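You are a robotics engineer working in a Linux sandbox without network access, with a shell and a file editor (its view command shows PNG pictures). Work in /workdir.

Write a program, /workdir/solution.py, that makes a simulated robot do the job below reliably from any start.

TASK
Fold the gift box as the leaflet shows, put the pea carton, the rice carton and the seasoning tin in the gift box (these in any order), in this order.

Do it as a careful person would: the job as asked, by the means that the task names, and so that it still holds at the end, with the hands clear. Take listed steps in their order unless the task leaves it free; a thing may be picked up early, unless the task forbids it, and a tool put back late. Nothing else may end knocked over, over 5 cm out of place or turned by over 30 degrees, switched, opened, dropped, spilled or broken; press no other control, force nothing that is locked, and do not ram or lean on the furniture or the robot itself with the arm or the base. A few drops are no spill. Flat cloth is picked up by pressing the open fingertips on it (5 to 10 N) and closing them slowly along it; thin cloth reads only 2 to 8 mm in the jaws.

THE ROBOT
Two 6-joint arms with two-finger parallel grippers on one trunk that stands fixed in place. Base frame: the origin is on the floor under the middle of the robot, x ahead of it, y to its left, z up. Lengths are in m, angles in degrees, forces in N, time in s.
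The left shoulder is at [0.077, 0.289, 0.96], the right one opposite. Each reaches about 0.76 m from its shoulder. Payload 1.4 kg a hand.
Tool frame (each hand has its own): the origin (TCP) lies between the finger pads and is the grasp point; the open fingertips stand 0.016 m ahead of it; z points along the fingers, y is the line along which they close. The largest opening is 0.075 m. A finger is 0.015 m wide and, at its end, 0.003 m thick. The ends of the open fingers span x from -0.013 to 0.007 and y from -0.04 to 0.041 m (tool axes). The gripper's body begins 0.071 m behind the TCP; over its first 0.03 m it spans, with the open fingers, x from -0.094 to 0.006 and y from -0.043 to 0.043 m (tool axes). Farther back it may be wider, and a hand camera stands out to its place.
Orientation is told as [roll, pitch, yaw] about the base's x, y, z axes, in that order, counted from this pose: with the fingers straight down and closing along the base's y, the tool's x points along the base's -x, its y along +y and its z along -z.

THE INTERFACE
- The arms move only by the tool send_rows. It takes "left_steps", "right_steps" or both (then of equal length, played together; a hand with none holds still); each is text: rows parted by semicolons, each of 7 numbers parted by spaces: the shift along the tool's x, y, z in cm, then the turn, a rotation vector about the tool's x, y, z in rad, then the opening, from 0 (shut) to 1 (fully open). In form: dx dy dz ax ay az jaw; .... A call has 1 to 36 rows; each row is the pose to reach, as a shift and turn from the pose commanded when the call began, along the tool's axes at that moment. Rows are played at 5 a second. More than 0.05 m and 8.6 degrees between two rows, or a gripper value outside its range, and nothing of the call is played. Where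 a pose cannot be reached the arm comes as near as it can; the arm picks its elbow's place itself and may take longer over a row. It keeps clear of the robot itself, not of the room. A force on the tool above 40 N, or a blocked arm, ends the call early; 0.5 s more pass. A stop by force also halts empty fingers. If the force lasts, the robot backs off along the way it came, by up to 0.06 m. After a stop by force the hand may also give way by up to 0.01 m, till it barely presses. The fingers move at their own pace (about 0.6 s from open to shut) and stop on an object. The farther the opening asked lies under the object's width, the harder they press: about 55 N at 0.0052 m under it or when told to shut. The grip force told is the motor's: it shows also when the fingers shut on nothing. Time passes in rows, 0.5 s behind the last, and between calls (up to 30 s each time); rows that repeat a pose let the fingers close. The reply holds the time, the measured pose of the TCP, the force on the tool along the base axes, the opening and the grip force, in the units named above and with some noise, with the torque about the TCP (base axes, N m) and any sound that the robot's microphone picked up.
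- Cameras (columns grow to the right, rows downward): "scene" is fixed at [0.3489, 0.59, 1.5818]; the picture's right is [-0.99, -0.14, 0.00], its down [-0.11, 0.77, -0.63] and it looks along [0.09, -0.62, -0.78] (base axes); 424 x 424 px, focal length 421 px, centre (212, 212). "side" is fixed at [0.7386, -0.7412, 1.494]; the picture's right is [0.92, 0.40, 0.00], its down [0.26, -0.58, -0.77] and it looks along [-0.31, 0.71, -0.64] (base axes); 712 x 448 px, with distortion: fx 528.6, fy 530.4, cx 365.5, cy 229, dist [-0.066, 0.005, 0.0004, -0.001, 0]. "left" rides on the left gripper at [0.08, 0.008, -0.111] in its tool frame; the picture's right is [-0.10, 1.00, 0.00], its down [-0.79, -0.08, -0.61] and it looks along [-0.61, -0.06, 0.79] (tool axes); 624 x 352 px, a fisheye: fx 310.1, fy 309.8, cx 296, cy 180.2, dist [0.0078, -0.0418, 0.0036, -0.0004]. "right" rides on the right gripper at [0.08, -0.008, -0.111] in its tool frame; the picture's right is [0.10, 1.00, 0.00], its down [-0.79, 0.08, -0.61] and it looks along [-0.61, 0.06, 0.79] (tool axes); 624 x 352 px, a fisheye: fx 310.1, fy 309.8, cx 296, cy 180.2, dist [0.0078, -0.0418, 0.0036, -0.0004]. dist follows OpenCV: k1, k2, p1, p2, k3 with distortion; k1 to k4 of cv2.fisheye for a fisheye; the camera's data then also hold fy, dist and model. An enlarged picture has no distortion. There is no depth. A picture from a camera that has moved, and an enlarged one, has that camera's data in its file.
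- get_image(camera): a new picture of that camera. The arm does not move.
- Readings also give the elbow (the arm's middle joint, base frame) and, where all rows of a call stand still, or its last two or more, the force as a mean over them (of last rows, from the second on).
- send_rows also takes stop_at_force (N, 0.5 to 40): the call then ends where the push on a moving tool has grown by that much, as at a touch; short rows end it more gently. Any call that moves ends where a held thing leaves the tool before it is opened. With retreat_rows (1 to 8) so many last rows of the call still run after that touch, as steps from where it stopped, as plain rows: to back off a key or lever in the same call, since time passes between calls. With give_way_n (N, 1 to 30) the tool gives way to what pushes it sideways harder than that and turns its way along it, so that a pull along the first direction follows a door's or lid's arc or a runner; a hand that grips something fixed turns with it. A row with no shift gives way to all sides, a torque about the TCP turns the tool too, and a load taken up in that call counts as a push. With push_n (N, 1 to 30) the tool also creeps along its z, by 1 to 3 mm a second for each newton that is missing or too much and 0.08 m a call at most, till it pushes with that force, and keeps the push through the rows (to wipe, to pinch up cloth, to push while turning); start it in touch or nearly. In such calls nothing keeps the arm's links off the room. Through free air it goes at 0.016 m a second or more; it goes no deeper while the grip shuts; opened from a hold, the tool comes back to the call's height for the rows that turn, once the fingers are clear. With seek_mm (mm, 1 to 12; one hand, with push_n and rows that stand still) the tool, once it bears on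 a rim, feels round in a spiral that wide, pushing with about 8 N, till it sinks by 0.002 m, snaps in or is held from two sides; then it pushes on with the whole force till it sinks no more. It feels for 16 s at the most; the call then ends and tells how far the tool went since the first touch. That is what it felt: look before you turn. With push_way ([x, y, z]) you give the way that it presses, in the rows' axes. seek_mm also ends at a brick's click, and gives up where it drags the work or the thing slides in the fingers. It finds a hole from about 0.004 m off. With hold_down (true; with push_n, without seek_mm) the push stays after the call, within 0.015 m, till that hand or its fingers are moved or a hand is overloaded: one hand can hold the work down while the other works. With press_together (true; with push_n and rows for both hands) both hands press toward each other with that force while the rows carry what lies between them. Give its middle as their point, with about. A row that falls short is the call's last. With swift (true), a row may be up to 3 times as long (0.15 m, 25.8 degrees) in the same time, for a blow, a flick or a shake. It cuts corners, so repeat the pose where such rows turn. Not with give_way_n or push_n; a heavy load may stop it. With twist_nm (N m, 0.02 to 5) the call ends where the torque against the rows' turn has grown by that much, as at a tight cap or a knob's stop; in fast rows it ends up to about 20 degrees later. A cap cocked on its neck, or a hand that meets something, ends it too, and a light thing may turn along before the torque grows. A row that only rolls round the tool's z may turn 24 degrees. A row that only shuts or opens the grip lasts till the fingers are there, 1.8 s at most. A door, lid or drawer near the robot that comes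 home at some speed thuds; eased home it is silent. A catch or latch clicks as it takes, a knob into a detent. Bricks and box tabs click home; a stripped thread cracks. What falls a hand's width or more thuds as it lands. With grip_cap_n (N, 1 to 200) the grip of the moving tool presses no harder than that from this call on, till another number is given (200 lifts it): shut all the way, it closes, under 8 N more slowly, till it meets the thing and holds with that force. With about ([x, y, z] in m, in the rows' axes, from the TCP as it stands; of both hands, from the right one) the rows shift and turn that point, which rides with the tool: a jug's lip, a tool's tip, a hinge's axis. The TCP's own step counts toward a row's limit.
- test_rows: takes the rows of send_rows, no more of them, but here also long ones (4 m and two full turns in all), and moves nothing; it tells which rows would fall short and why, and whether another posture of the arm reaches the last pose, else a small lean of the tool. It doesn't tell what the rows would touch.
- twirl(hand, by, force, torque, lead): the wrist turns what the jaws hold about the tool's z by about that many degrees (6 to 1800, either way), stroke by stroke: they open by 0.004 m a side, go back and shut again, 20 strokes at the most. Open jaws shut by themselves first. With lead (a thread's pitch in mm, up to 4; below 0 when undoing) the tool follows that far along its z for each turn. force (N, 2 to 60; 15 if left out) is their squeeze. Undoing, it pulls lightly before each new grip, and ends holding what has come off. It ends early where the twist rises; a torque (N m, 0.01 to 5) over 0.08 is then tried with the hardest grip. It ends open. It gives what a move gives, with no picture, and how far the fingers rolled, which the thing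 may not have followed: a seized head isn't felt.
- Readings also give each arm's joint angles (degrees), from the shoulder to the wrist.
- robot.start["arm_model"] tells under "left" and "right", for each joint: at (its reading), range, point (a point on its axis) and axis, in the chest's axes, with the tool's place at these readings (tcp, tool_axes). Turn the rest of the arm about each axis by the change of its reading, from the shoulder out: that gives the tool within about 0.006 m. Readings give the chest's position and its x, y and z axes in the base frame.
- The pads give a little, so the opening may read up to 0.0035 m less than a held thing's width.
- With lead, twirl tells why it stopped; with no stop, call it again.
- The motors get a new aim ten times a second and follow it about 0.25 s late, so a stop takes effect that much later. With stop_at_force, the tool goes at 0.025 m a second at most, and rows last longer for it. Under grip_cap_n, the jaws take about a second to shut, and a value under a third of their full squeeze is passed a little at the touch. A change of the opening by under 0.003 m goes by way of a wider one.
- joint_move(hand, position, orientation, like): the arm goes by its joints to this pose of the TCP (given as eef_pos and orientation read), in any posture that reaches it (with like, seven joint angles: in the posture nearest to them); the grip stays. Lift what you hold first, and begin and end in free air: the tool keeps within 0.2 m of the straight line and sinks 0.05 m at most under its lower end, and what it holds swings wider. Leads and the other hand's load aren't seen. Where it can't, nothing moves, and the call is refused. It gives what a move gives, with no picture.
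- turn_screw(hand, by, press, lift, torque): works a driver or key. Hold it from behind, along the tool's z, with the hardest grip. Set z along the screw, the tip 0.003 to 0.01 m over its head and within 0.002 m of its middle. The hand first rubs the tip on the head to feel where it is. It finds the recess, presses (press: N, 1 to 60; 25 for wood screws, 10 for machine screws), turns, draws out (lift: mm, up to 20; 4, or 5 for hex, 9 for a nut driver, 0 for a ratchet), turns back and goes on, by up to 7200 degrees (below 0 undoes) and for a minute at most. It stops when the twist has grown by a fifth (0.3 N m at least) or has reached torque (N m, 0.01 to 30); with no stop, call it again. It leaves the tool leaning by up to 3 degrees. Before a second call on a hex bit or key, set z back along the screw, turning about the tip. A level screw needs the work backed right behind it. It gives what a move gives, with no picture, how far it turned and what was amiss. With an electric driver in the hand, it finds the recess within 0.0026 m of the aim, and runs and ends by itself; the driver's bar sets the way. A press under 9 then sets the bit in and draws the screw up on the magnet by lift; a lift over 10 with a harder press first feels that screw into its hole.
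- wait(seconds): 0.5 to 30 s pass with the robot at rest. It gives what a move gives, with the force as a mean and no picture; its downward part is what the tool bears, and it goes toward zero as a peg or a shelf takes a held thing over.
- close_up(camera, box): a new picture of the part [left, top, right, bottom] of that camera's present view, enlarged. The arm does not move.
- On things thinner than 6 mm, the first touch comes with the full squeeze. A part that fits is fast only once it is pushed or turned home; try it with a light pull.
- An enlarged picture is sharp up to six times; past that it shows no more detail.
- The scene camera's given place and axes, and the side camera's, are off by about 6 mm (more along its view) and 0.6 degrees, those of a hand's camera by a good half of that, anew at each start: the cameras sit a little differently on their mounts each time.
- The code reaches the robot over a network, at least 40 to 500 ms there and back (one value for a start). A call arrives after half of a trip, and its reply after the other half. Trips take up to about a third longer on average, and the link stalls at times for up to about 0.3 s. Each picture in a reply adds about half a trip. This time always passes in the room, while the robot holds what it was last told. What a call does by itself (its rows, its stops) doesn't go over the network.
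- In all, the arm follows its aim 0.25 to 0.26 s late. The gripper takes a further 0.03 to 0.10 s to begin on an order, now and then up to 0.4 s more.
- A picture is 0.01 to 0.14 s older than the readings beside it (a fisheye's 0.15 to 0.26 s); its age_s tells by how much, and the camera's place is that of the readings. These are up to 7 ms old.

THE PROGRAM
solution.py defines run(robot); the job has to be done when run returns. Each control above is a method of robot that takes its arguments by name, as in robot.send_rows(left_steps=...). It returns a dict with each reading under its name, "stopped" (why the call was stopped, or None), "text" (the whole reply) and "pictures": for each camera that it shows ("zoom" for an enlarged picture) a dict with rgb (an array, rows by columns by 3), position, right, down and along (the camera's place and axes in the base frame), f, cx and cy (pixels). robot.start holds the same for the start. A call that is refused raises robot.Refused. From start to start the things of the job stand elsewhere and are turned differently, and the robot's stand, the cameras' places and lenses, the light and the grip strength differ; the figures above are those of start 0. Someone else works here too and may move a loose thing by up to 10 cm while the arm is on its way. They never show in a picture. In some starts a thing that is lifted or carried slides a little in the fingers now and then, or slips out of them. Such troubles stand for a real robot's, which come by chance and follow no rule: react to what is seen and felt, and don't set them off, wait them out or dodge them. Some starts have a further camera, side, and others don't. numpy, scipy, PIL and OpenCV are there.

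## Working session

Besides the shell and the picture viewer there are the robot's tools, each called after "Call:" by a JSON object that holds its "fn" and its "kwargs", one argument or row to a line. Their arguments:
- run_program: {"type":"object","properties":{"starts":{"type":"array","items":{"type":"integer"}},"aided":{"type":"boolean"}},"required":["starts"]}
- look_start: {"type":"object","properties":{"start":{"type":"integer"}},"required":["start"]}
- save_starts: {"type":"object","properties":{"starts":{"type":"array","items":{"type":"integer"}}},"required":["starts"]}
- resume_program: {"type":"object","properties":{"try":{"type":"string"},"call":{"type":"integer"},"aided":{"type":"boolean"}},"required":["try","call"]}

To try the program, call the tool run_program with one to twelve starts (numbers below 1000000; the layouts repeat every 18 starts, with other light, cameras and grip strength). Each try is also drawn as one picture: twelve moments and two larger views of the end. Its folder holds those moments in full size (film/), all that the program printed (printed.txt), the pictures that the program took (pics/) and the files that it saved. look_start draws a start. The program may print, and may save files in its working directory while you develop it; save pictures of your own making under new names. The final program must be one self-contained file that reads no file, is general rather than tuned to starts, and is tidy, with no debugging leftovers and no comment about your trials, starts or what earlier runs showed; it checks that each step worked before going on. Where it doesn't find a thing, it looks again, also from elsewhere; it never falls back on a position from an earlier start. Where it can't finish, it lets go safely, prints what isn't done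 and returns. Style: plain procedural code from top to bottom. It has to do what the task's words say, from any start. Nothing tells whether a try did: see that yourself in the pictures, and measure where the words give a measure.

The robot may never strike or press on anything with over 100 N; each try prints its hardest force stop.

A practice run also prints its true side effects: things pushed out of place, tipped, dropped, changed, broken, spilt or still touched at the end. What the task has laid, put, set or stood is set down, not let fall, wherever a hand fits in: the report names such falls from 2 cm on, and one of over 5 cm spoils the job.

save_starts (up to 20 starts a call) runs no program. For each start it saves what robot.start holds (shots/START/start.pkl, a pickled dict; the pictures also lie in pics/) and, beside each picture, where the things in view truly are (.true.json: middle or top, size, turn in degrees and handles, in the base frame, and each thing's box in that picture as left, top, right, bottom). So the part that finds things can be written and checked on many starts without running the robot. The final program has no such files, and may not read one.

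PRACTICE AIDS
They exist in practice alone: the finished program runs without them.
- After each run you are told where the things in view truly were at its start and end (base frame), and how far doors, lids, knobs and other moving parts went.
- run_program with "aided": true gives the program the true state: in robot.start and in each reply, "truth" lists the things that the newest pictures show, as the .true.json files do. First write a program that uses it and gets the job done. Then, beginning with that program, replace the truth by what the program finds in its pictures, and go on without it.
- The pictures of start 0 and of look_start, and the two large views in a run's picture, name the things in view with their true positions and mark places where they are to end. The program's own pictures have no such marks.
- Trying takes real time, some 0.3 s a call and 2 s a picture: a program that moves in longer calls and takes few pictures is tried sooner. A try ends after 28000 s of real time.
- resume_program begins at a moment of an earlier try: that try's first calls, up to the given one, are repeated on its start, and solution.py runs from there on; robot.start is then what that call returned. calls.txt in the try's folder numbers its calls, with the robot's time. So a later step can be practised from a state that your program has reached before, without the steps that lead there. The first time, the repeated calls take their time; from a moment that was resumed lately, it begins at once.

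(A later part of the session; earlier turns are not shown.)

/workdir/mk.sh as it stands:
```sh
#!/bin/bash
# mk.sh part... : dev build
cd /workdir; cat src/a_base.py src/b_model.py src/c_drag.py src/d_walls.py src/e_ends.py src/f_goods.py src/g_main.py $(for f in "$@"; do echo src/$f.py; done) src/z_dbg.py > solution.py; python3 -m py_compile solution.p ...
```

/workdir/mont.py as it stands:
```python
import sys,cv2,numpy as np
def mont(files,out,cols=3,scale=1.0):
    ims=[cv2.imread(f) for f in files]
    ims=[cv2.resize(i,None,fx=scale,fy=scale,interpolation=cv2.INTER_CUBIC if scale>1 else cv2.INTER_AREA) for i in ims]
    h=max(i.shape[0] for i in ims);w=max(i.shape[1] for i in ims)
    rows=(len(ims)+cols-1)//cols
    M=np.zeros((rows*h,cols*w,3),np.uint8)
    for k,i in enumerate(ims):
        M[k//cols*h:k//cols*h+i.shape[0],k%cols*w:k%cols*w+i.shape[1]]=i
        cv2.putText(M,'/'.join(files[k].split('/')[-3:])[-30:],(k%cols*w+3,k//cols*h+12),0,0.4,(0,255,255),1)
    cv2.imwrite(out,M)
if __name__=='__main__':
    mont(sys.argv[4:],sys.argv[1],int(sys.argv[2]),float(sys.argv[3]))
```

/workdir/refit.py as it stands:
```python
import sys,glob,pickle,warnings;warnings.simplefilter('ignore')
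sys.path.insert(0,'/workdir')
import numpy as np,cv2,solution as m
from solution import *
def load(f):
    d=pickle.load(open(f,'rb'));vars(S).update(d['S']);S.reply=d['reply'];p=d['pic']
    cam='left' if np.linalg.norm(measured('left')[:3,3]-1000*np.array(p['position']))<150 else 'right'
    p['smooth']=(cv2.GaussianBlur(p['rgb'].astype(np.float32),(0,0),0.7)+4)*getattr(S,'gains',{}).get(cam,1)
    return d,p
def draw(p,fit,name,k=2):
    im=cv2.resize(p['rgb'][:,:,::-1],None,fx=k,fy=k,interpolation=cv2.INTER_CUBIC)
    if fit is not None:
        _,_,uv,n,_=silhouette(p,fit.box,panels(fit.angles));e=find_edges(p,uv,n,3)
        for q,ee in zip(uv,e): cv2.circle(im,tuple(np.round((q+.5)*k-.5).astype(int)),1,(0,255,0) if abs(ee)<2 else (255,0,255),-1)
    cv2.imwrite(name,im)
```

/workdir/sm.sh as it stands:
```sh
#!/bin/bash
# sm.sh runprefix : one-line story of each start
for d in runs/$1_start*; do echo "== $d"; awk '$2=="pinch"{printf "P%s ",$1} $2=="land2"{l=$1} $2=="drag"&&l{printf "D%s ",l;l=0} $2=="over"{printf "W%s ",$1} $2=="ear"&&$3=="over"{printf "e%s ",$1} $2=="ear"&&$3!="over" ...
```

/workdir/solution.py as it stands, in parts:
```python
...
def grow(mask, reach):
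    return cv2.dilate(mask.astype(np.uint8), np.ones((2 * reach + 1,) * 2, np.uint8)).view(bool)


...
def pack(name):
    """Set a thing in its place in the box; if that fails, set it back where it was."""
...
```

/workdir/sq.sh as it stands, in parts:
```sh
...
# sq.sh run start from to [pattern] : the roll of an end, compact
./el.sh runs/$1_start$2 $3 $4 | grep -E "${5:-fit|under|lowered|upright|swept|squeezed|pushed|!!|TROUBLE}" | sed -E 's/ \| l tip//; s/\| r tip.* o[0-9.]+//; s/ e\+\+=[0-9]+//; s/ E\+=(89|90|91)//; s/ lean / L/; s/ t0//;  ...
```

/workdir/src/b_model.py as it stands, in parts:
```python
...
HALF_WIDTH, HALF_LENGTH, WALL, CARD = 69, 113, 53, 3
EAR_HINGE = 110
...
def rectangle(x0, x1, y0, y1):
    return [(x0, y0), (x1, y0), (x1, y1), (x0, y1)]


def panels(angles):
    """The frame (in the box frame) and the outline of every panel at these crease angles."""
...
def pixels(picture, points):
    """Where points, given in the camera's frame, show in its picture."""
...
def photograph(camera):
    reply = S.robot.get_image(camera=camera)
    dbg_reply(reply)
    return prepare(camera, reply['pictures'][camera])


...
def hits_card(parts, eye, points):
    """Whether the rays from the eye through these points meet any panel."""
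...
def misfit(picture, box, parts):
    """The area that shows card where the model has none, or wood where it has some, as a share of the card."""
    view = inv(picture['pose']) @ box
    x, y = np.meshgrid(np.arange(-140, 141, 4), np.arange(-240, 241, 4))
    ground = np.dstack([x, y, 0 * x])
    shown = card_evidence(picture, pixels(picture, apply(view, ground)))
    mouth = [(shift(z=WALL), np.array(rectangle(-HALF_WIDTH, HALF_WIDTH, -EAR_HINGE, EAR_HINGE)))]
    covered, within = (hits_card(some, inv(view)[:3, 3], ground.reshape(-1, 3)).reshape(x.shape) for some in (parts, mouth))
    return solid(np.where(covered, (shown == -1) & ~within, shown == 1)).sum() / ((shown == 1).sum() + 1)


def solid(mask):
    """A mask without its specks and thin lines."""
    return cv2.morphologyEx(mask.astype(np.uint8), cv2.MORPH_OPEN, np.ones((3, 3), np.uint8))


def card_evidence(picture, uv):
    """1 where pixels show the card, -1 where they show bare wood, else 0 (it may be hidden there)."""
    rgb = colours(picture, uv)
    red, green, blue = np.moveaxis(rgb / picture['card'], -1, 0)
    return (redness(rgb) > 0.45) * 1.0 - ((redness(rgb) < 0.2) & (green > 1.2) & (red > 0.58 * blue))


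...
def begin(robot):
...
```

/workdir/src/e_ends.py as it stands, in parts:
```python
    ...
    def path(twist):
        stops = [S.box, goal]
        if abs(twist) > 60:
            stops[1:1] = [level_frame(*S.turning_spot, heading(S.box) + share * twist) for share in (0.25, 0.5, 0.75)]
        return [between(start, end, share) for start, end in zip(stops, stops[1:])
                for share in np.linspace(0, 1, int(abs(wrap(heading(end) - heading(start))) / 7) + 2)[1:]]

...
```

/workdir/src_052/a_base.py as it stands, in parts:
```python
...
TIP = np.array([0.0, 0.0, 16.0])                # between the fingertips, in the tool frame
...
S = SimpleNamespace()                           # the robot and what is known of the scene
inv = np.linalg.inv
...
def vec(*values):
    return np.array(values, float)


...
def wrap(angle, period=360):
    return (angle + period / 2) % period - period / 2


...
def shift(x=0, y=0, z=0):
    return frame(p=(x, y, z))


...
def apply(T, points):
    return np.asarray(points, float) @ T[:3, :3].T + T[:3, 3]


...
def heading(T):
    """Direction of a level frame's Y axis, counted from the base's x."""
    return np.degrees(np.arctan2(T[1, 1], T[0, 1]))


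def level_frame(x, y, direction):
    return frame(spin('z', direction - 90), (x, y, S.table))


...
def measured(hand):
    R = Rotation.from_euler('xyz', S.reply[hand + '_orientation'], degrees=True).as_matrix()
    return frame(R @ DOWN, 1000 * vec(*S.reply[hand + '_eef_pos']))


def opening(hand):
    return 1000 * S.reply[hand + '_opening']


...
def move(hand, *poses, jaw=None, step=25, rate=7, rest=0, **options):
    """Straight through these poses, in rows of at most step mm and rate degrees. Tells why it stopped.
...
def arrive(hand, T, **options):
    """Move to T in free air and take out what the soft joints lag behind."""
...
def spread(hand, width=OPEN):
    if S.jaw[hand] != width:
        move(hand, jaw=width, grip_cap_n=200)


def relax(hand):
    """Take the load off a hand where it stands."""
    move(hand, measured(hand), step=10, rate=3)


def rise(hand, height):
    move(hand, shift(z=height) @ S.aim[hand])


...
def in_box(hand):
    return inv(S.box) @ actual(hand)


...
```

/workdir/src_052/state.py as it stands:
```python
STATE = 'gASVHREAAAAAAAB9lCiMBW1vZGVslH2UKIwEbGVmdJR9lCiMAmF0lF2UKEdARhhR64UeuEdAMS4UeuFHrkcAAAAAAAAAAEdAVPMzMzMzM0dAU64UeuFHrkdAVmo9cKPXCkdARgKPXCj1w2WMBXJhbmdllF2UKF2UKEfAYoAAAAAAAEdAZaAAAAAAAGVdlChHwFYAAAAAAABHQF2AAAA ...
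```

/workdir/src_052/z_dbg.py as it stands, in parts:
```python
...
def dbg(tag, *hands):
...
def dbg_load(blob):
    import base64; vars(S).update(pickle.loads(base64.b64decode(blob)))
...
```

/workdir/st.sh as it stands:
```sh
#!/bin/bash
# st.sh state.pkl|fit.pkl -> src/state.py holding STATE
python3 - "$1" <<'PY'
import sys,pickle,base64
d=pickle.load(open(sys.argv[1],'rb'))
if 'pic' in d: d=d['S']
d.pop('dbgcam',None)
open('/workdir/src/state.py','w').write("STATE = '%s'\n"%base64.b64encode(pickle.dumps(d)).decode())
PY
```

```bash
cd /workdir && sed -i 's/\$2=="top"{printf "T "}/$2=="top"{printf "T "} $2=="pushed"{printf "p "}/' sm.sh && ./sm.sh 056 | sed -E "s/<heard: click, click'\]>/cc/g; s/<stopped in row [0-9]+ \(left hand\): the held[^>]*>/<left>/g; s/\| r tip.*//; s/packed \{[^}]*\}/OK/" | cut -c1-420; grep -E "good|plan|TROUBLE|astride|gripped|down|packed" runs/056_start34/log.txt | awk '$1>640' | cut -c1-130 | head -24
```

```text
== runs/056_start25
D18 D40 P63 L W83 P114 W134 S150 C150 ge201 ge231 S239 C246 ge303 ge332 S341 U353 <left> <left> <left> Q p <stopped in row 2 (left hand): the force on the tool passed i> cc p T S410 C416 U462 <left> <left> Q cc p T S516 C523 S541 G550 down-5.9 G571 down-5.8 G594 down-1.4 OK 
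== runs/056_start32
D16 D40 P61 W81 P110 W129 S145 C145 ge195 ge224 S232 C239 ge293 ge321 S329 U341 <left> Q cc p T S387 C393 U437 Q Q cc p T S489 C495 S510 G519 down-4.7 G540 down-1.5 G572 down-2.4 OK 
== runs/056_start34
D15 D37 D54 P76 D90 P111 D123 P144 D159 W181 C197 P227 <stopped in row 7 (left hand): the force on the tool passed i> W247 S262 C262 ge314 ge343 S351 C358 ge413 ge442 S450 U462 Q Q cc p T S509 C516 U561 Q cc p T S612 C616 S632 G641 down-0.2 G662 down1.2 G684 down1.1 
  [ 704 TROUBLE pack: the seasoning tin does not go into the box ] G722 down-0.4 
  [ 741 TROUBLE pack: the seasoning tin does not go into the box ] OK 
  [ 784 TROUBLE pack: the seasoning tin does not go into the box ] G802 down1.5 
  [ 821 TROUBLE pack: the seasoning tin does not go into the box ] OK 
  [ 862 TROUBLE pack: the seasoning tin does not go into the box ] G879 down-0.5 
  [ 896 TROUBLE pack: the seasoning tin does not go into the box ] OK 
  [ 935 TROUBLE pack: the seasoning tin does not go into the box ] G952 down-0.7 
  [ 969 TROUBLE pack: the seasoning tin does not go into the box ] OK 
  [ 982 GAVE UP not everything could be put in the box] 
== runs/056_start36
D16 D36 D54 P74 P92 W112 P141 L W160 S175 C175 ge225 ge254 S262 C268 ge321 ge349 S357 U369 Q cc p T S410 C417 U458 Q cc p T S506 C511 S526 G534 down-6.1 G555 down-3.7 G575 down-6.3 OK 
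== runs/056_start37
D15 D35 <stopped in row 1 (left hand): the force on the tool passed i> P53 W72 C88 P116 W135 S150 C150 ge198 ge226 S234 C240 ge293 ge321 S329 U340 Q cc p T S381 C388 U431 Q cc p T S479 C484 S498 G506 down-2.1 G526 down-5.1 G548 down-2.6 OK 
== runs/056_start38
D12 D34 P55 L W74 P103 W122 S136 C136 ge186 ge214 S222 C228 ge282 ge309 S317 U328 Q Q cc p T S373 C380 U422 Q cc p T S470 C474 S488 G497 <stopped in row 4 (right hand): the held thing left the tool;> 
  [ 499 TROUBLE pack: the pea carton slipped out of the fingers ] G516 down-1.3 G536 <stopped (right hand): the held thing left the tool; the comm> 
  [ 539 TROUBLE pack: the rice carton slipped out of the fingers ] G555 down-2.5 G575 down3.3 OK 
== runs/056_start39
D17 D41 P64 P83 W104 P134 W155 S171 C171 ge224 ge253 S262 C268 ge325 ge354 S362 U374 Q cc p T S417 C425 U470 <left> <left> Q cc p T S523 C529 S545 G554 down-4.6 G576 down-7.3 G598 down18.1 OK 
== runs/056_start40
D18 D44 P70 L W92 P124 W146 S163 C163 ge220 ge252 S261 C268 ge330 ge361 S371 U384 Q <heard: click, click', 'stopped in row 10 (left hand): the fo> p T S431 C438 U487 Q Q cc p T S546 C550 S569 G580 down-2.9 G605 down-4.6 G630 down-5.6 OK 
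 641 gripped | r tip [-140.8 -319.8   16.5] lean 0.2 F [-1.  0. -0.] o43.8 g41 | box [343, 107, 741] h147 t0 e--=90 e-+?90 e+-=90 
 649 down -0.2 | r tip [  0.2 -58.   19.4] lean 0.0 F [ 1. -1. -1.] o43.8 g41 | box [343, 107, 741] h147 t0 e--=90 e-+=90 e+-=90 e
 655 plan rice carton (90, 90, 0, -10)
 657 good65 rice match 0.98 at [ 450.2 -210.9  762.7] yaw -259 err [-2.8  1.1 -9.3] 0
 661 astride [-2.9  0.  10.2] | r tip [-206.5 -258.6   16.4] lean 0.0 F [-2.  1.  1.] o74.7 g0 | box [348, 102, 741] h148 t0 e--=9
 662 gripped | r tip [-205.7 -257.8   15. ] lean -0.3 F [-1.  0.  1.] o43.8 g41 | box [348, 102, 741] h148 t0 e--=90 e-+?90 e+-=90
 671 down 1.2 | r tip [-0.5 57.4 19.9] lean 0.1 F [-4. -0. -0.] o43.8 g42 | box [348, 102, 741] h148 t0 e--=90 e-+=90 e+-?90 e++=9
 676 plan seasoning tin (225, 330, 0, 10)
 679 good68 seas match 0.96 at [475.3 -92.8 766.1] yaw 6 err [ 1.3 -1.8 -5.9] -5
 683 astride [-1.9 -0.   9.9] | r tip [ -91.6 -214.    20.4] lean -0.3 F [-0. -0.  1.] o74.7 g0 | box [348, 102, 741] h148 t0 e--=
 684 gripped | r tip [ -92.8 -214.2   18.8] lean 0.1 F [-2.  1. -0.] o47.4 g41 | box [348, 102, 741] h148 t0 e--=90 e-+=90 e+-=90 
 700 down 1.1 | r tip [ -89.9 -216.1   19.9] lean -0.8 F [ 0. -0.  2.] o47.1 g40 | box [348, 102, 741] h148 t0 e--=90 e-+?90 e+-=9
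 704 TROUBLE pack: the seasoning tin does not go into the box | l tip [261.6 202.8 204.7] lean -0.2 F [-1.  0. -0.] o30.0 g0 | r t
 714 plan seasoning tin (225, 330, 0, 10)
 716 good76 seas match 0.96 at [478.  -93.1 768.1] yaw 4 err [ 3.  -2.1 -3.9] -6
 720 astride [-3.1 -0.  10.6] | r tip [ -93.7 -217.4   23.3] lean 0.2 F [ 0.  0. -0.] o75.0 g0 | box [348, 102, 741] h148 t0 e--=9
 722 gripped | r tip [ -93.9 -217.6   22. ] lean 0.2 F [3. 0. 2.] o47.7 g41 | box [348, 102, 741] h148 t0 e--=90 e-+?90 e+-?90 e++
 738 down -0.4 | r tip [ -93.4 -218.1   21.6] lean 0.0 F [0. 1. 2.] o47.7 g41 | box [348, 102, 741] h148 t0 e--=90 e-+?90 e+-=90 e
 741 TROUBLE pack: the seasoning tin does not go into the box | l tip [258.1 202.6 204.5] lean -0.4 F [ 1. -1. -0.] o42.0 g0 | r t
 752 good84 seas match 0.91 at [472.5 -91.3 766.3] yaw -9 err [-2.5 -0.3 -5.7] -20
 752 good85 pea  match 0.86 at [411.   71.7 767.3] yaw 55 err [12.  13.7  2.3] -1
 752 good86 rice match 0.93 at [299.  129.5 769. ] yaw 52 err [4.  4.5 4. ] -4
 754 good88 seas match 0.93 at [479.4 -91.2 764.6] yaw -9 err [ 4.4 -0.2 -7.4] -20
 756 good90 seas match 0.96 at [470. -91. 769.] yaw -7 err [-5.  0. -3.] -18
```

```bash
cd /workdir && awk '$1>=676 && $1<=704' runs/056_start34/log.txt | cut -c1-150; echo; awk '$1>=590' runs/056_start39/log.txt | cut -c1-150 | head -12; cat vf.py | head -30
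```

```text
 676 fit67 174/0.007 d[ 5.4  5.9  0.1 -0.6  0.3 -0.6] sd[1.9 2.  0.8] 
 676 plan seasoning tin (225, 330, 0, 10)
 679 good68 seas match 0.96 at [475.3 -92.8 766.1] yaw 6 err [ 1.3 -1.8 -5.9] -5
 683 astride [-1.9 -0.   9.9] | r tip [ -91.6 -214.    20.4] lean -0.3 F [-0. -0.  1.] o74.7 g0 | box [348, 102, 741] h148 t0 e--=90 e-+=90 e+-=90 e++
 684 gripped | r tip [ -92.8 -214.2   18.8] lean 0.1 F [-2.  1. -0.] o47.4 g41 | box [348, 102, 741] h148 t0 e--=90 e-+=90 e+-=90 e++=90 E-=90 E+?90 i
 688 fit69 63/0.119 d[-4.8  2.9 -2.5 -0.3 -2.2  0.4] sd[1.9 1.1 0.7] 
 688 fit70 76/0.102 d[ 7.8  2.5 -6.7  1.  -0.4 -2.7] sd[2.2 1.3 0.8] 
 690 fit71 61/0.110 d[ 2.8 -2.2 -7.8  0.9 -0.3  1.5] sd[2.3 1.4 0.8] 
 690 fit72 61/0.115 d[ 5.2  3.6 -7.8  0.7 -0.8 -2.4] sd[2.4 1.4 0.9] 
 692 fit73 53/0.124 d[-6.5  3.6 -3.7 -0.6 -2.2  0.9] sd[1.8 1.1 0.6] 
 692 fit74 65/0.105 d[ 6.7  3.2 -8.1  0.6 -0.3 -2.4] sd[2.2 1.4 0.8] 
 700 down 1.1 | r tip [ -89.9 -216.1   19.9] lean -0.8 F [ 0. -0.  2.] o47.1 g40 | box [348, 102, 741] h148 t0 e--=90 e-+?90 e+-=90 e++?90 E-=90 E+=90
 704 TROUBLE pack: the seasoning tin does not go into the box | l tip [261.6 202.8 204.7] lean -0.2 F [-1.  0. -0.] o30.0 g0 | r tip [ -91.8 -214.7  1

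 590 fit56 128/0.000 d[-1.7 -7.  -3.8  0.   0.6  1.1] sd[2.3 3.1 1. ] 
 590 plan seasoning tin (0, 330, 0, 10)
 593 good57 seas match 0.97 at [ 491.7 -192.7  763.2] yaw -10 err [-2.3  4.3 -8.8] -43
 597 astride [-1.3  0.  10.7] | r tip [-198.3 -287.4   18.2] lean 0.2 F [-1. -1.  0.] o74.8 g0 | box [348, 132, 741] h149 t0 e--=90 e-+?90 e+-=90 e++=
 598 gripped | r tip [-197.9 -286.5   16.5] lean 0.0 F [ 1. -1.  2.] o47.5 g44 | box [348, 132, 741] h149 t0 e--=90 e-+?90 e+-=90 e++=90 E-=90 E+=90 i
 601 fit58 67/0.044 d[11.8 -1.5 -4.5  0.2 -0.9 -1.4] sd[2.6 1.6 0.8] 
 601 fit59 65/0.000 d[15.  -5.8 -4.4 -0.1 -0.9 -1.3] sd[2.5 1.7 0.8] 
 607 down 18.1 | r tip [ 2.5  4.3 38.2] lean 0.1 F [-5.  1.  8.] o47.4 g43 | box [348, 132, 741] h149 t0 e--=90 e-+?90 e+-=90 e++?90 E-=90 E+=90 i-=92
 614 fit60 156/0.000 d[-8.8 10.9  7.9 -0.5  0.4  0.5] sd[2.  2.  0.9] 
 614 good61 pea  match 0.90 at [408.2 111.6 765. ] yaw 53 err [ 3.2 10.6  0. ] -2
 614 good62 rice match 0.97 at [302.7 172.4 767.9] yaw 55 err [ 4.7 14.4  2.9] -2
 614 good63 seas match 0.99 at [358. 128. 769.] yaw -14 err [0. 3. 4.] -84
import sys; sys.path.insert(0,'/workdir')
from refit import *
out=[]
for f in sys.argv[2:]:
    d,p=load('runs/'+f+'.pkl'); n='/tmp/v%d.png'%len(out); draw(p,d['fit'],n,1.5); out.append(n)
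    print(f, S.box[:2,3], heading(S.box), d['fit'] and (d['fit'].box[:3,3], heading(d['fit'].box)))
import subprocess; subprocess.run(['python3','mont.py',sys.argv[1],'2','1']+out)
```

```bash
cd /workdir && ./mk.sh && python3 vf.py v.png 056_start34/fit069 056_start34/fit070 056_start39/fit058 056_start39/fit059; cat refit.py | head -30
```

```text
056_start34/fit069 [351.8 101. ] 145.82682392544632 (array([350.2,  96.7, 742.6]), np.float64(146.2021284845301))
056_start34/fit070 [351.8 101. ] 145.82682392544632 (array([355.6,  94.1, 738.4]), np.float64(147.10509881485854))
056_start39/fit058 [345.9 126.7] 149.32604456793928 (array([357.7, 125.2, 740.7]), np.float64(147.9227791894508))
056_start39/fit059 [345.9 126.7] 149.32604456793928 (array([357.1, 125.5, 740.7]), np.float64(148.05817065723892))
import sys,glob,pickle,warnings;warnings.simplefilter('ignore')
sys.path.insert(0,'/workdir')
import numpy as np,cv2,solution as m
from solution import *
def load(f):
    d=pickle.load(open(f,'rb'));vars(S).update(d['S']);S.reply=d['reply'];p=d['pic']
    cam='left' if np.linalg.norm(measured('left')[:3,3]-1000*np.array(p['position']))<150 else 'right'
    p['smooth']=(cv2.GaussianBlur(p['rgb'].astype(np.float32),(0,0),0.7)+4)*getattr(S,'gains',{}).get(cam,1)
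    return d,p
def draw(p,fit,name,k=2):
    im=cv2.resize(p['rgb'][:,:,::-1],None,fx=k,fy=k,interpolation=cv2.INTER_CUBIC)
    if fit is not None:
        _,_,uv,n,_=silhouette(p,fit.box,panels(fit.angles));e=find_edges(p,uv,n,3)
        for q,ee in zip(uv,e): cv2.circle(im,tuple(np.round((q+.5)*k-.5).astype(int)),1,(0,255,0) if abs(ee)<2 else (255,0,255),-1)
    cv2.imwrite(name,im)
```

View /workdir/v.png

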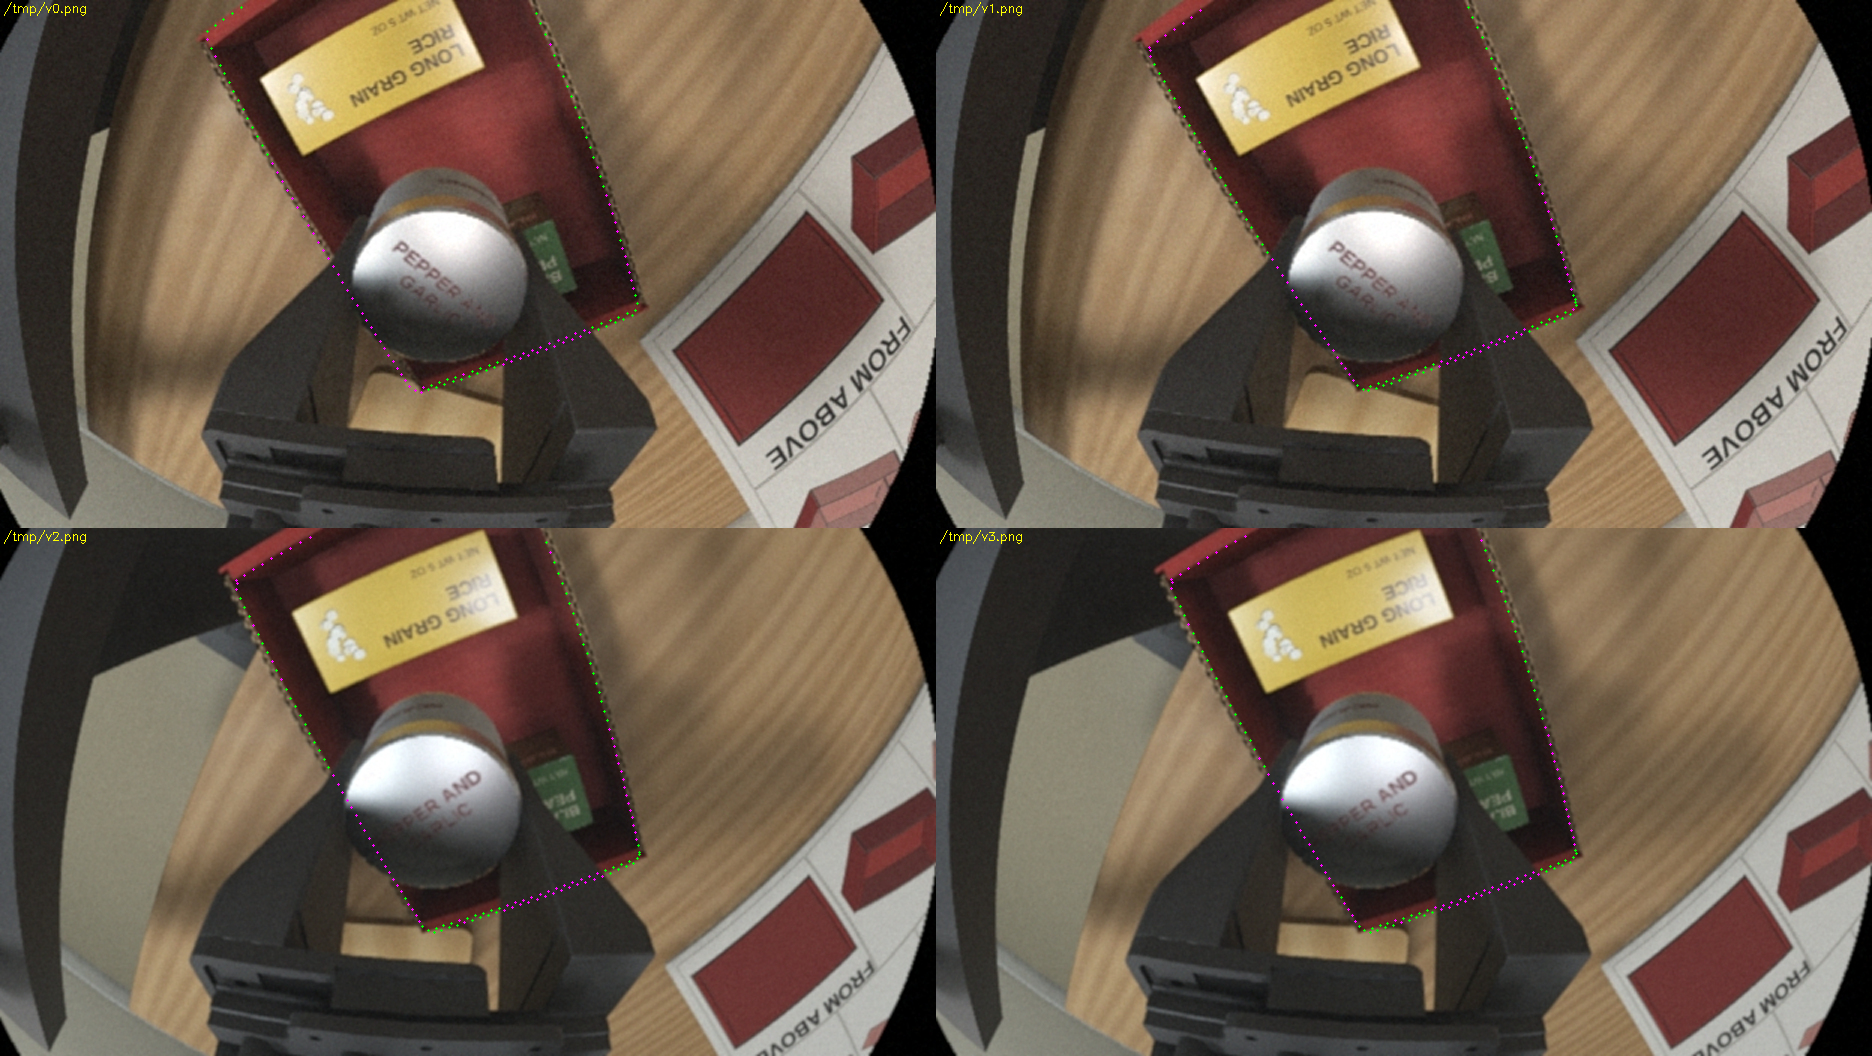

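```bash
cd /workdir && for s in 36 38; do awk '/gripped \| r/{g=1} g&&/ fit[0-9]/{print} /down /{print; g=0}' runs/056_start$s/log.txt | cut -c1-125; done; cat > /tmp/t.py <<'EOF'
import sys; sys.path.insert(0,'/workdir')
from refit import *
d,p=load('runs/056_start34/fit069.pkl'); p['card']=d['pic']['card']
box=d['fit'].box; parts=panels(d['fit'].angles)
view = inv(p['pose']) @ box
x, y = np.meshgrid(np.arange(-140, 141, 4), np.arange(-240, 241, 4)); ground = np.dstack([x, y, 0 * x])
shown = card_evidence(p, pixels(p, apply(view, ground)))
mouth = [(shift(z=WALL), np.array(rectangle(-HALF_WIDTH, HALF_WIDTH, -EAR_HINGE, EAR_HINGE)))]
covered, within = (hits_card(some, inv(view)[:3, 3], ground.reshape(-1, 3)).reshape(x.shape) for some in (parts, mouth))
bad=solid(np.where(covered, (shown == -1) & ~within, shown == 1))>0
print(bad.sum(), (shown==1).sum(), x[bad].min(), x[bad].max(), y[bad].min(), y[bad].max(), covered[bad].mean())
EOF
python3 /tmp/t.py
```

```text
 537 fit56 97/0.000 d[11.9 -3.8  1.7  0.2  0.6 -1.5] sd[1.2 0.9 0.9] 
 542 down -6.1 | r tip [ -0.7 -57.7  13.4] lean -0.0 F [ 1.  1. -0.] o43.8 g42 | box [352, 67, 741] h144 t0 e--=90 e-+=90 e+-
 557 fit59 81/0.000 d[ 2.4 -7.5  2.8 -1.  -0.4 -2. ] sd[2.2 3.5 2.9] 
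 562 down -3.7 | r tip [-1.4 58.1 18.2] lean -0.1 F [ 0. -0.  2.] o43.8 g42 | box [356, 64, 741] h144 t0 e--=90 e-+=90 e+-?90
 578 fit62 44/0.000 d[ 0.7 -0.2  8.  -1.1 -0.4 -1.8] sd[11.4 10.2  1. ] 
 582 down -6.3 | r tip [-1.5 -2.2 15.5] lean 0.1 F [ 0.  0. -0.] o46.8 g40 | box [356, 64, 741] h144 t0 e--=90 e-+=90 e+-=90 
 509 fit48 167/0.000 d[-0.2  1.5  1.9 -0.4 -0.2 -0.6] sd[1.9 2.  1. ] 
 518 fit50 97/0.000 d[ 5.4 -6.9 -0.9 -0.9  0.4  0.3] sd[1.3 1.2 0.9] 
 523 down -1.3 | r tip [ -1.  -57.2  17.7] lean -0.1 F [1. 1. 1.] o43.7 g39 | box [345, 130, 741] h142 t0 e--=90 e-+=90 e+-=9
 548 fit53 255/0.000 d[ 8.5 13.  12.5  2.5 -1.8 -0.4] sd[1.6 1.6 0.9] 
 558 fit55 78/0.000 d[ 4.8 -3.3  1.3 -0.2 -0.1 -1.2] sd[2.6 4.3 2.5] 
 562 down -2.5 | r tip [-0.8 58.2 15.1] lean -0.0 F [1. 1. 2.] o43.9 g40 | box [345, 130, 741] h142 t0 e--=90 e-+=90 e+-?90 e
 578 fit58 57/0.000 d[ 7.2  4.7 -0.9  4.3  1.7  2.1] sd[1.8 1.8 0.6] 
 583 down 3.3 | r tip [ 3.3 -2.9 22.7] lean -0.4 F [ 1. -1.  2.] o47.9 g42 | box [345, 130, 741] h142 t0 e--=90 e-+?90 e+-=90
107 1047 104 140 -240 -192 0.0
```

```bash
cd /workdir && python3 - <<'EOF'
p='src/b_model.py'; s=open(p).read()
old="""    return solid(np.where(covered, (shown == -1) & ~within, shown == 1)).sum() / ((shown == 1).sum() + 1)
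"""
new="""    labels = cv2.connectedComponents(grow(covered | (shown == 1), 2).astype(np.uint8))[1]
    card = (shown == 1) & np.isin(labels, labels[covered])      # the leaflet shows red too
    return solid(np.where(covered, (shown == -1) & ~within, card)).sum() / (card.sum() + 1)
"""
if old in s: s=s.replace(old,new); open(p,'w').write(s)
EOF
grep -n "leaflet shows red" src/b_model.py; grep SAVE runs/056_start34/log.txt runs/056_start36/log.txt | tail -20; grep -n "" runs/056_start34/calls.txt | awk -F'[ :]+' '{print}' | grep -E " 63[0-4](\.| )" | cut -c1-110 | head; grep -E " 52[5-7](\.| )" runs/056_start36/calls.txt | cut -c1-110 | head -5
```

```text
235:    card = (shown == 1) & np.isin(labels, labels[covered])      # the leaflet shows red too
runs/056_start34/log.txt: 262 SAVE state033
runs/056_start34/log.txt: 351 SAVE state039
runs/056_start34/log.txt: 450 SAVE state045
runs/056_start34/log.txt: 509 SAVE state049
runs/056_start34/log.txt: 612 SAVE state055
runs/056_start34/log.txt: 632 SAVE state060
runs/056_start36/log.txt: 175 SAVE state024
runs/056_start36/log.txt: 262 SAVE state031
runs/056_start36/log.txt: 357 SAVE state037
runs/056_start36/log.txt: 410 SAVE state041
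runs/056_start36/log.txt: 506 SAVE state047
runs/056_start36/log.txt: 526 SAVE state053
395:395 630.3 s send_rows
396:396 631.7 s joint_move
397:397 633.2 s joint_move
398:398 633.4 s get_image
338 526.1 s joint_move
339 527.5 s joint_move
340 527.6 s get_image
```

```bash
cd /workdir && ./st.sh runs/056_start34/state060.pkl && cat > src/x7.py <<'EOF'


def where(tag, name):
    photograph('scene')
    b, t = TR['gift box'], TR[name]
    B = level_frame(b['centre'][0] * 1000, b['centre'][1] * 1000, wrap(b['yaw'] - heading(S.box), 180) + heading(S.box))
    dbg('W %-7s true in box %s%s  in S.box %s tip %s  box-S.box %s' % (tag, apply(inv(B), 1000 * vec(*t['centre'])), '' if name in SEEN else '?', apply(inv(S.box), 1000 * vec(*t['centre'])), apply(in_box('right'), TIP), apply(inv(S.box), B[:3, 3])[:2]))


def lower(name, goal):
    hand = 'right'
    where('above', name)
    arrive(hand, shift(z=70) @ goal); where('70', name)
    move(hand, shift(z=-50) @ S.aim[hand]); where('20', name)
    move(hand, shift(z=-27) @ S.aim[hand], step=7, rest=1); where('down', name)
    height = measured(hand)[2, 3] - goal[2, 3]
    if height < 25:
        relax(hand)
        spread(hand, opening(hand) + 10); where('open', name)
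    rise(hand, 100); where('up', name)
    return height < 25


def run(robot):
    begin(robot); dbg_load(STATE)
    for name in GOODS: pack(name)
EOF
./mk.sh state x7
```

```text
(no output)
```

Call:
{"fn": "resume_program", "kwargs": {
  "try": "056_start34",
  "call": 396,
  "aided": true
}}

```text
start 34: the program ran to its end; ended at 701 s after 74 calls; force stops 1, the hardest at 40 N; side effects: none; picture: runs/057_start34/film.png
truly, at the start (base frame, m): gift box middle [0.3, 0.203, 0.741], turned -109.0 degrees; pea carton middle [0.536, -0.197, 0.772], turned -79.0 degrees; gift box inside top [0.304, 0.201, 0.743], turned -109.0 degrees; rice carton middle [0.453, -0.212, 0.772], turned -79.0 degrees; seasoning tin middle [0.474, -0.091, 0.772], turned -169.0 degrees; gift box back wall middle [0.391, 0.171, 0.741], turned to 0.0 degrees (shut 90.0, open 0.0); gift box front wall middle [0.21, 0.234, 0.741], turned to 0.0 degrees (shut 90.0, open 0.0); gift box right outer wall middle [0.254, 0.071, 0.741], turned to 0.0 degrees (shut 90.0, open 0.0); gift box right wall top middle [0.244, 0.042, 0.741], turned to 0.0 degrees (shut 90.0, open 0.0); gift box right back ear middle [0.343, 0.039, 0.741], turned to 0.0 degrees (shut 90.0, open 0.0); gift box right front ear middle [0.165, 0.101, 0.741], turned to 0.0 degrees (shut 90.0, open 0.0); gift box right inner wall middle [0.234, 0.015, 0.741], turned to 0.0 degrees (shut 90.0, open 0.0); gift box left outer wall middle [0.347, 0.335, 0.741], turned to 0.0 degrees (shut 90.0, open 0.0); gift box left back ear middle [0.436, 0.304, 0.741], turned to 0.0 degrees (shut 90.0, open 0.0); gift box left front ear middle [0.258, 0.367, 0.741], turned to 0.0 degrees (shut 90.0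, open 0.0); gift box left wall top middle [0.357, 0.363, 0.741], turned to 0.0 degrees (shut 90.0, open 0.0)
truly, at the end (base frame, m): gift box middle [0.344, 0.106, 0.741], turned 147.0 degrees; pea carton middle [0.396, 0.063, 0.765], turned -124.0 degrees; gift box inside top [0.342, 0.102, 0.743], turned 147.0 degrees; rice carton middle [0.294, 0.125, 0.765], turned -122.0 degrees; seasoning tin middle [0.341, 0.107, 0.765], turned 141.0 degrees; gift box back wall middle [0.307, 0.047, 0.768], turned to 89.4 degrees (shut 90.0, open 0.0); gift box front wall middle [0.382, 0.164, 0.768], turned to 90.6 degrees (shut 90.0, open 0.0); gift box right wall top middle [0.252, 0.165, 0.795], turned to 87.9 degrees (shut 90.0, open 0.0); gift box left wall top middle [0.437, 0.046, 0.795], turned to 87.4 degrees (shut 90.0, open 0.0); gift box right inner wall middle [0.255, 0.163, 0.769], turned to 91.3 degrees (shut 90.0, open 0.0); gift box left inner wall middle [0.434, 0.048, 0.769], turned to 91.8 degrees (shut 90.0, open 0.0); gift box right outer wall middle [0.249, 0.167, 0.768], turned to 89.5 degrees (shut 90.0, open 0.0); gift box right back ear middle [0.231, 0.133, 0.767], turned to 89.6 degrees (shut 90.0, open 0.0); gift box right front ear middle [0.272, 0.197, 0.766], turned to 89.6 degrees (shut 90.0, open 0.0); gift box left outer wall middle [0.44, 0.044, 0.768], turned to 89.5 degrees (shut 90.0, open 0.0); gift box left back ear middle [0.416, 0.014, 0.767], turned to 89.6 degrees (shut 90.0, open 0.0)
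truly, parts that move: gift box back wall turns from 90 (shut) to 0 (open) degrees: 0 at the start, -0.1 to 151.7 on the way, 89.4 at the end; gift box front wall turns from 90 (shut) to 0 (open) degrees: 0 at the start, 0 to 138.2 on the way, 90.6 at the end; gift box right outer wall turns from 90 (shut) to 0 (open) degrees: 0 at the start, 0 to 90.6 on the way, 89.5 at the end; gift box right wall top turns from 90 (shut) to 0 (open) degrees: 0 at the start, -0.1 to 99.5 on the way, 87.9 at the end; gift box right back ear turns from 90 (shut) to 0 (open) degrees: 0 at the start, -41.9 to 147.7 on the way, 89.6 at the end; gift box right front ear turns from 90 (shut) to 0 (open) degrees: 0 at the start, -5 to 149.5 on the way, 89.6 at the end; gift box right inner wall turns from 90 (shut) to 0 (open) degrees: 0 at the start, 0 to 110 on the way, 91.3 at the end; gift box left outer wall turns from 90 (shut) to 0 (open) degrees: 0 at the start, 0 to 90.7 on the way, 89.5 at the end
```

```bash
cd /workdir && grep -E " W | fit|plan" runs/057_start34/log.txt | sed -E 's/true in box/B/; s/in S.box/S/' | cut -c1-135
```

```text
 633 fit1 176/0.000 d[-1.9 10.3  1.1 -1.5  0.5  0.6] sd[1.8 2.  0.9] 
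 633 plan pea carton (90, 90, 0, -10)
 644 fit3 124/0.000 d[ 6.4 -3.1 -0.2 -0.5  0.2 -0.2] sd[1.4 1.2 1. ] 
 644 W above   B [ -7.9 -54.  127. ]  S [ -8.8 -42.  127. ] tip [ -2.6 -43.  116.2]  box-S.box [-2.5 12.2]
 646 W 70      B [ -6.9 -66.5  97. ]  S [ -7.5 -54.4  97. ] tip [ -2.3 -57.8  85.7]  box-S.box [-2.5 12.2]
 648 W 20      B [ -4.1 -67.1  52. ]  S [ -4.8 -54.9  52. ] tip [  0.4 -55.2  40.8]  box-S.box [-2.5 12.2]
 650 W down    B [ -7.7 -67.   26. ]  S [ -8.4 -55.   26. ] tip [ -2.4 -57.5  15.1]  box-S.box [-2.5 12.2]
 652 W open    B [ -7.7 -67.   25. ]  S [ -8.6 -56.4  25. ] tip [ -3.2 -56.3  14.8]  box-S.box [-2.8 10.8]
 654 W up      B [ -7.7 -67.   25. ]  S [ -8.6 -56.4  25. ] tip [ -5.2 -57.  112.5]  box-S.box [-2.8 10.8]
 657 fit4 231/0.000 d[ 0.9 11.9  8.4  0.9  0.1  1.4] sd[1.8 1.6 0.8] 
 657 plan rice carton (90, 90, 0, -20)
 667 fit6 74/0.000 d[ -6.4 -16.5  -5.1   0.8  -0.4  -0.9] sd[1.6 3.2 2.2] 
 667 W above   B [  5.4  59.6 133. ]  S [  8.8  68.6 133. ] tip [ 11.   66.6 118.9]  box-S.box [4.5 8.9]
 670 W 70      B [-11.3  52.3  99. ]  S [-7.8 61.  99. ] tip [-4.3 59.2 85.5]  box-S.box [4.5 8.9]
 671 W 20      B [-9.9 52.  57. ]  S [-6.4 60.7 57. ] tip [-0.4 58.3 43.6]  box-S.box [4.5 8.9]
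 673 W down    B [-9.9 52.  32. ]  S [-6.4 60.7 32. ] tip [-1.4 58.2 17.6]  box-S.box [4.5 8.9]
 676 W open    B [-12.1  51.7  25. ]  S [-8.7 60.4 25. ] tip [-3.4 58.5 16.2]  box-S.box [4.5 8.9]
 677 W up      B [-12.1  51.7  25. ]  S [-8.7 60.4 25. ] tip [ -4.2  57.1 113.3]  box-S.box [4.5 8.9]
 680 fit7 143/0.000 d[-1.4  1.1 -3.5 -0.3  0.6  1. ] sd[2.5 2.9 1. ] 
 680 plan seasoning tin (135, 30, 0, -10)
 690 fit9 56/0.000 d[ 0.8  6.   0.5 -0.6  0.4  0.9] sd[1.7 3.7 1.7] 
 690 W above   B [ -6.9   5.1 131. ]  S [ -7.8   9.7 131. ] tip [ -6.2   2.8 117.2]  box-S.box [-1.   4.5]
 693 W 70      B [ -0.8   3.1 102. ]  S [ -1.7   7.6 102. ] tip [-0.6  2.8 87.6]  box-S.box [-1.   4.5]
 694 W 20      B [-0.8  3.1 55. ]  S [-1.7  7.6 55. ] tip [ 0.7  2.7 40.5]  box-S.box [-1.   4.5]
 696 W down    B [-0.3  2.2 28. ]  S [-1.2  6.7 28. ] tip [ 1.3  2.7 13.9]  box-S.box [-1.   4.5]
 699 W open    B [-0.8  3.1 25. ]  S [-1.7  7.6 25. ] tip [ 1.3  3.4 13.8]  box-S.box [-1.   4.5]
 700 W up      B [-0.8  3.1 25. ]  S [-1.7  7.6 25. ] tip [ -0.8   1.5 113.3]  box-S.box [-1.   4.5]
```

```bash
cd /workdir && python3 vf.py v.png 057_start34/fit001 057_start34/fit003 057_start34/fit004 057_start34/fit006 >/dev/null; grep -h "mount right" runs/056_*/log.txt runs/052_*/log.txt | cut -c1-60 | head -20
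```

```text
   2 mount right [-0.9 -0.4  1.3] [-0.1  0.4  0.1 -0.4]
   2 mount right [ 0.9  1.8 -2. ] [ 0.1  0.2 -0.1 -0.1]
   2 mount right [ 2.6 -2.7 -4.1] [ 0.1 -0.1 -0.1  0. ]
   2 mount right [-7.  -0.8 -3.8] [ 0.1 -0.5 -0.2  0.4]
   2 mount right [-1.1  1.  -2.4] [ 0.1 -0.1 -0.1  0.1]
   2 mount right [ 1.  -2.8  4.5] [-0.2  0.3  0.2 -0.3]
   3 mount right [ 2.9 -1.8 -2.6] [ 0.1 -0.1 -0.1  0. ]
   3 mount right [-0.7  0.1  7.2] [-0.3  0.5  0.2 -0.5]
   2 mount right [ 3.  -1.4  3.6] [-0.1 -0.   0.1 -0. ]
   3 mount right [ 1.   1.8 -0.2] [ 0.  -0.2 -0.   0.2]
   3 mount right [-1.  -0.6  1.1] [-0.1  0.4  0.1 -0.4]
   3 mount right [ 1.9 -2.3 -5.6] [ 0.2 -0.2 -0.2  0.2]
   2 mount right [ 0.2 -2.5 -2.7] [ 0.1 -0.3 -0.1  0.2]
   2 mount right [1.8 0.3 1.8] [-0.  -0.1  0.1  0.1]
   3 mount right [-1.2  0.8 -0.7] [-0.1  0.8  0.  -0.8]
   3 mount right [-2.2  0.2  1.4] [-0.1  0.2  0.  -0.2]
   2 mount right [ 1.1  1.9 -1.9] [ 0.1  0.1 -0.1 -0.1]
   5 mount right [ 1.5 -0.  -8.6] [ 0.3 -0.  -0.3  0. ]
   2 mount right [ 2.6 -2.7 -4. ] [ 0.1 -0.1 -0.1  0.1]
   2 mount right [ 0.5 -5.6  2.8] [-0.1 -0.3  0.1  0.2]
```

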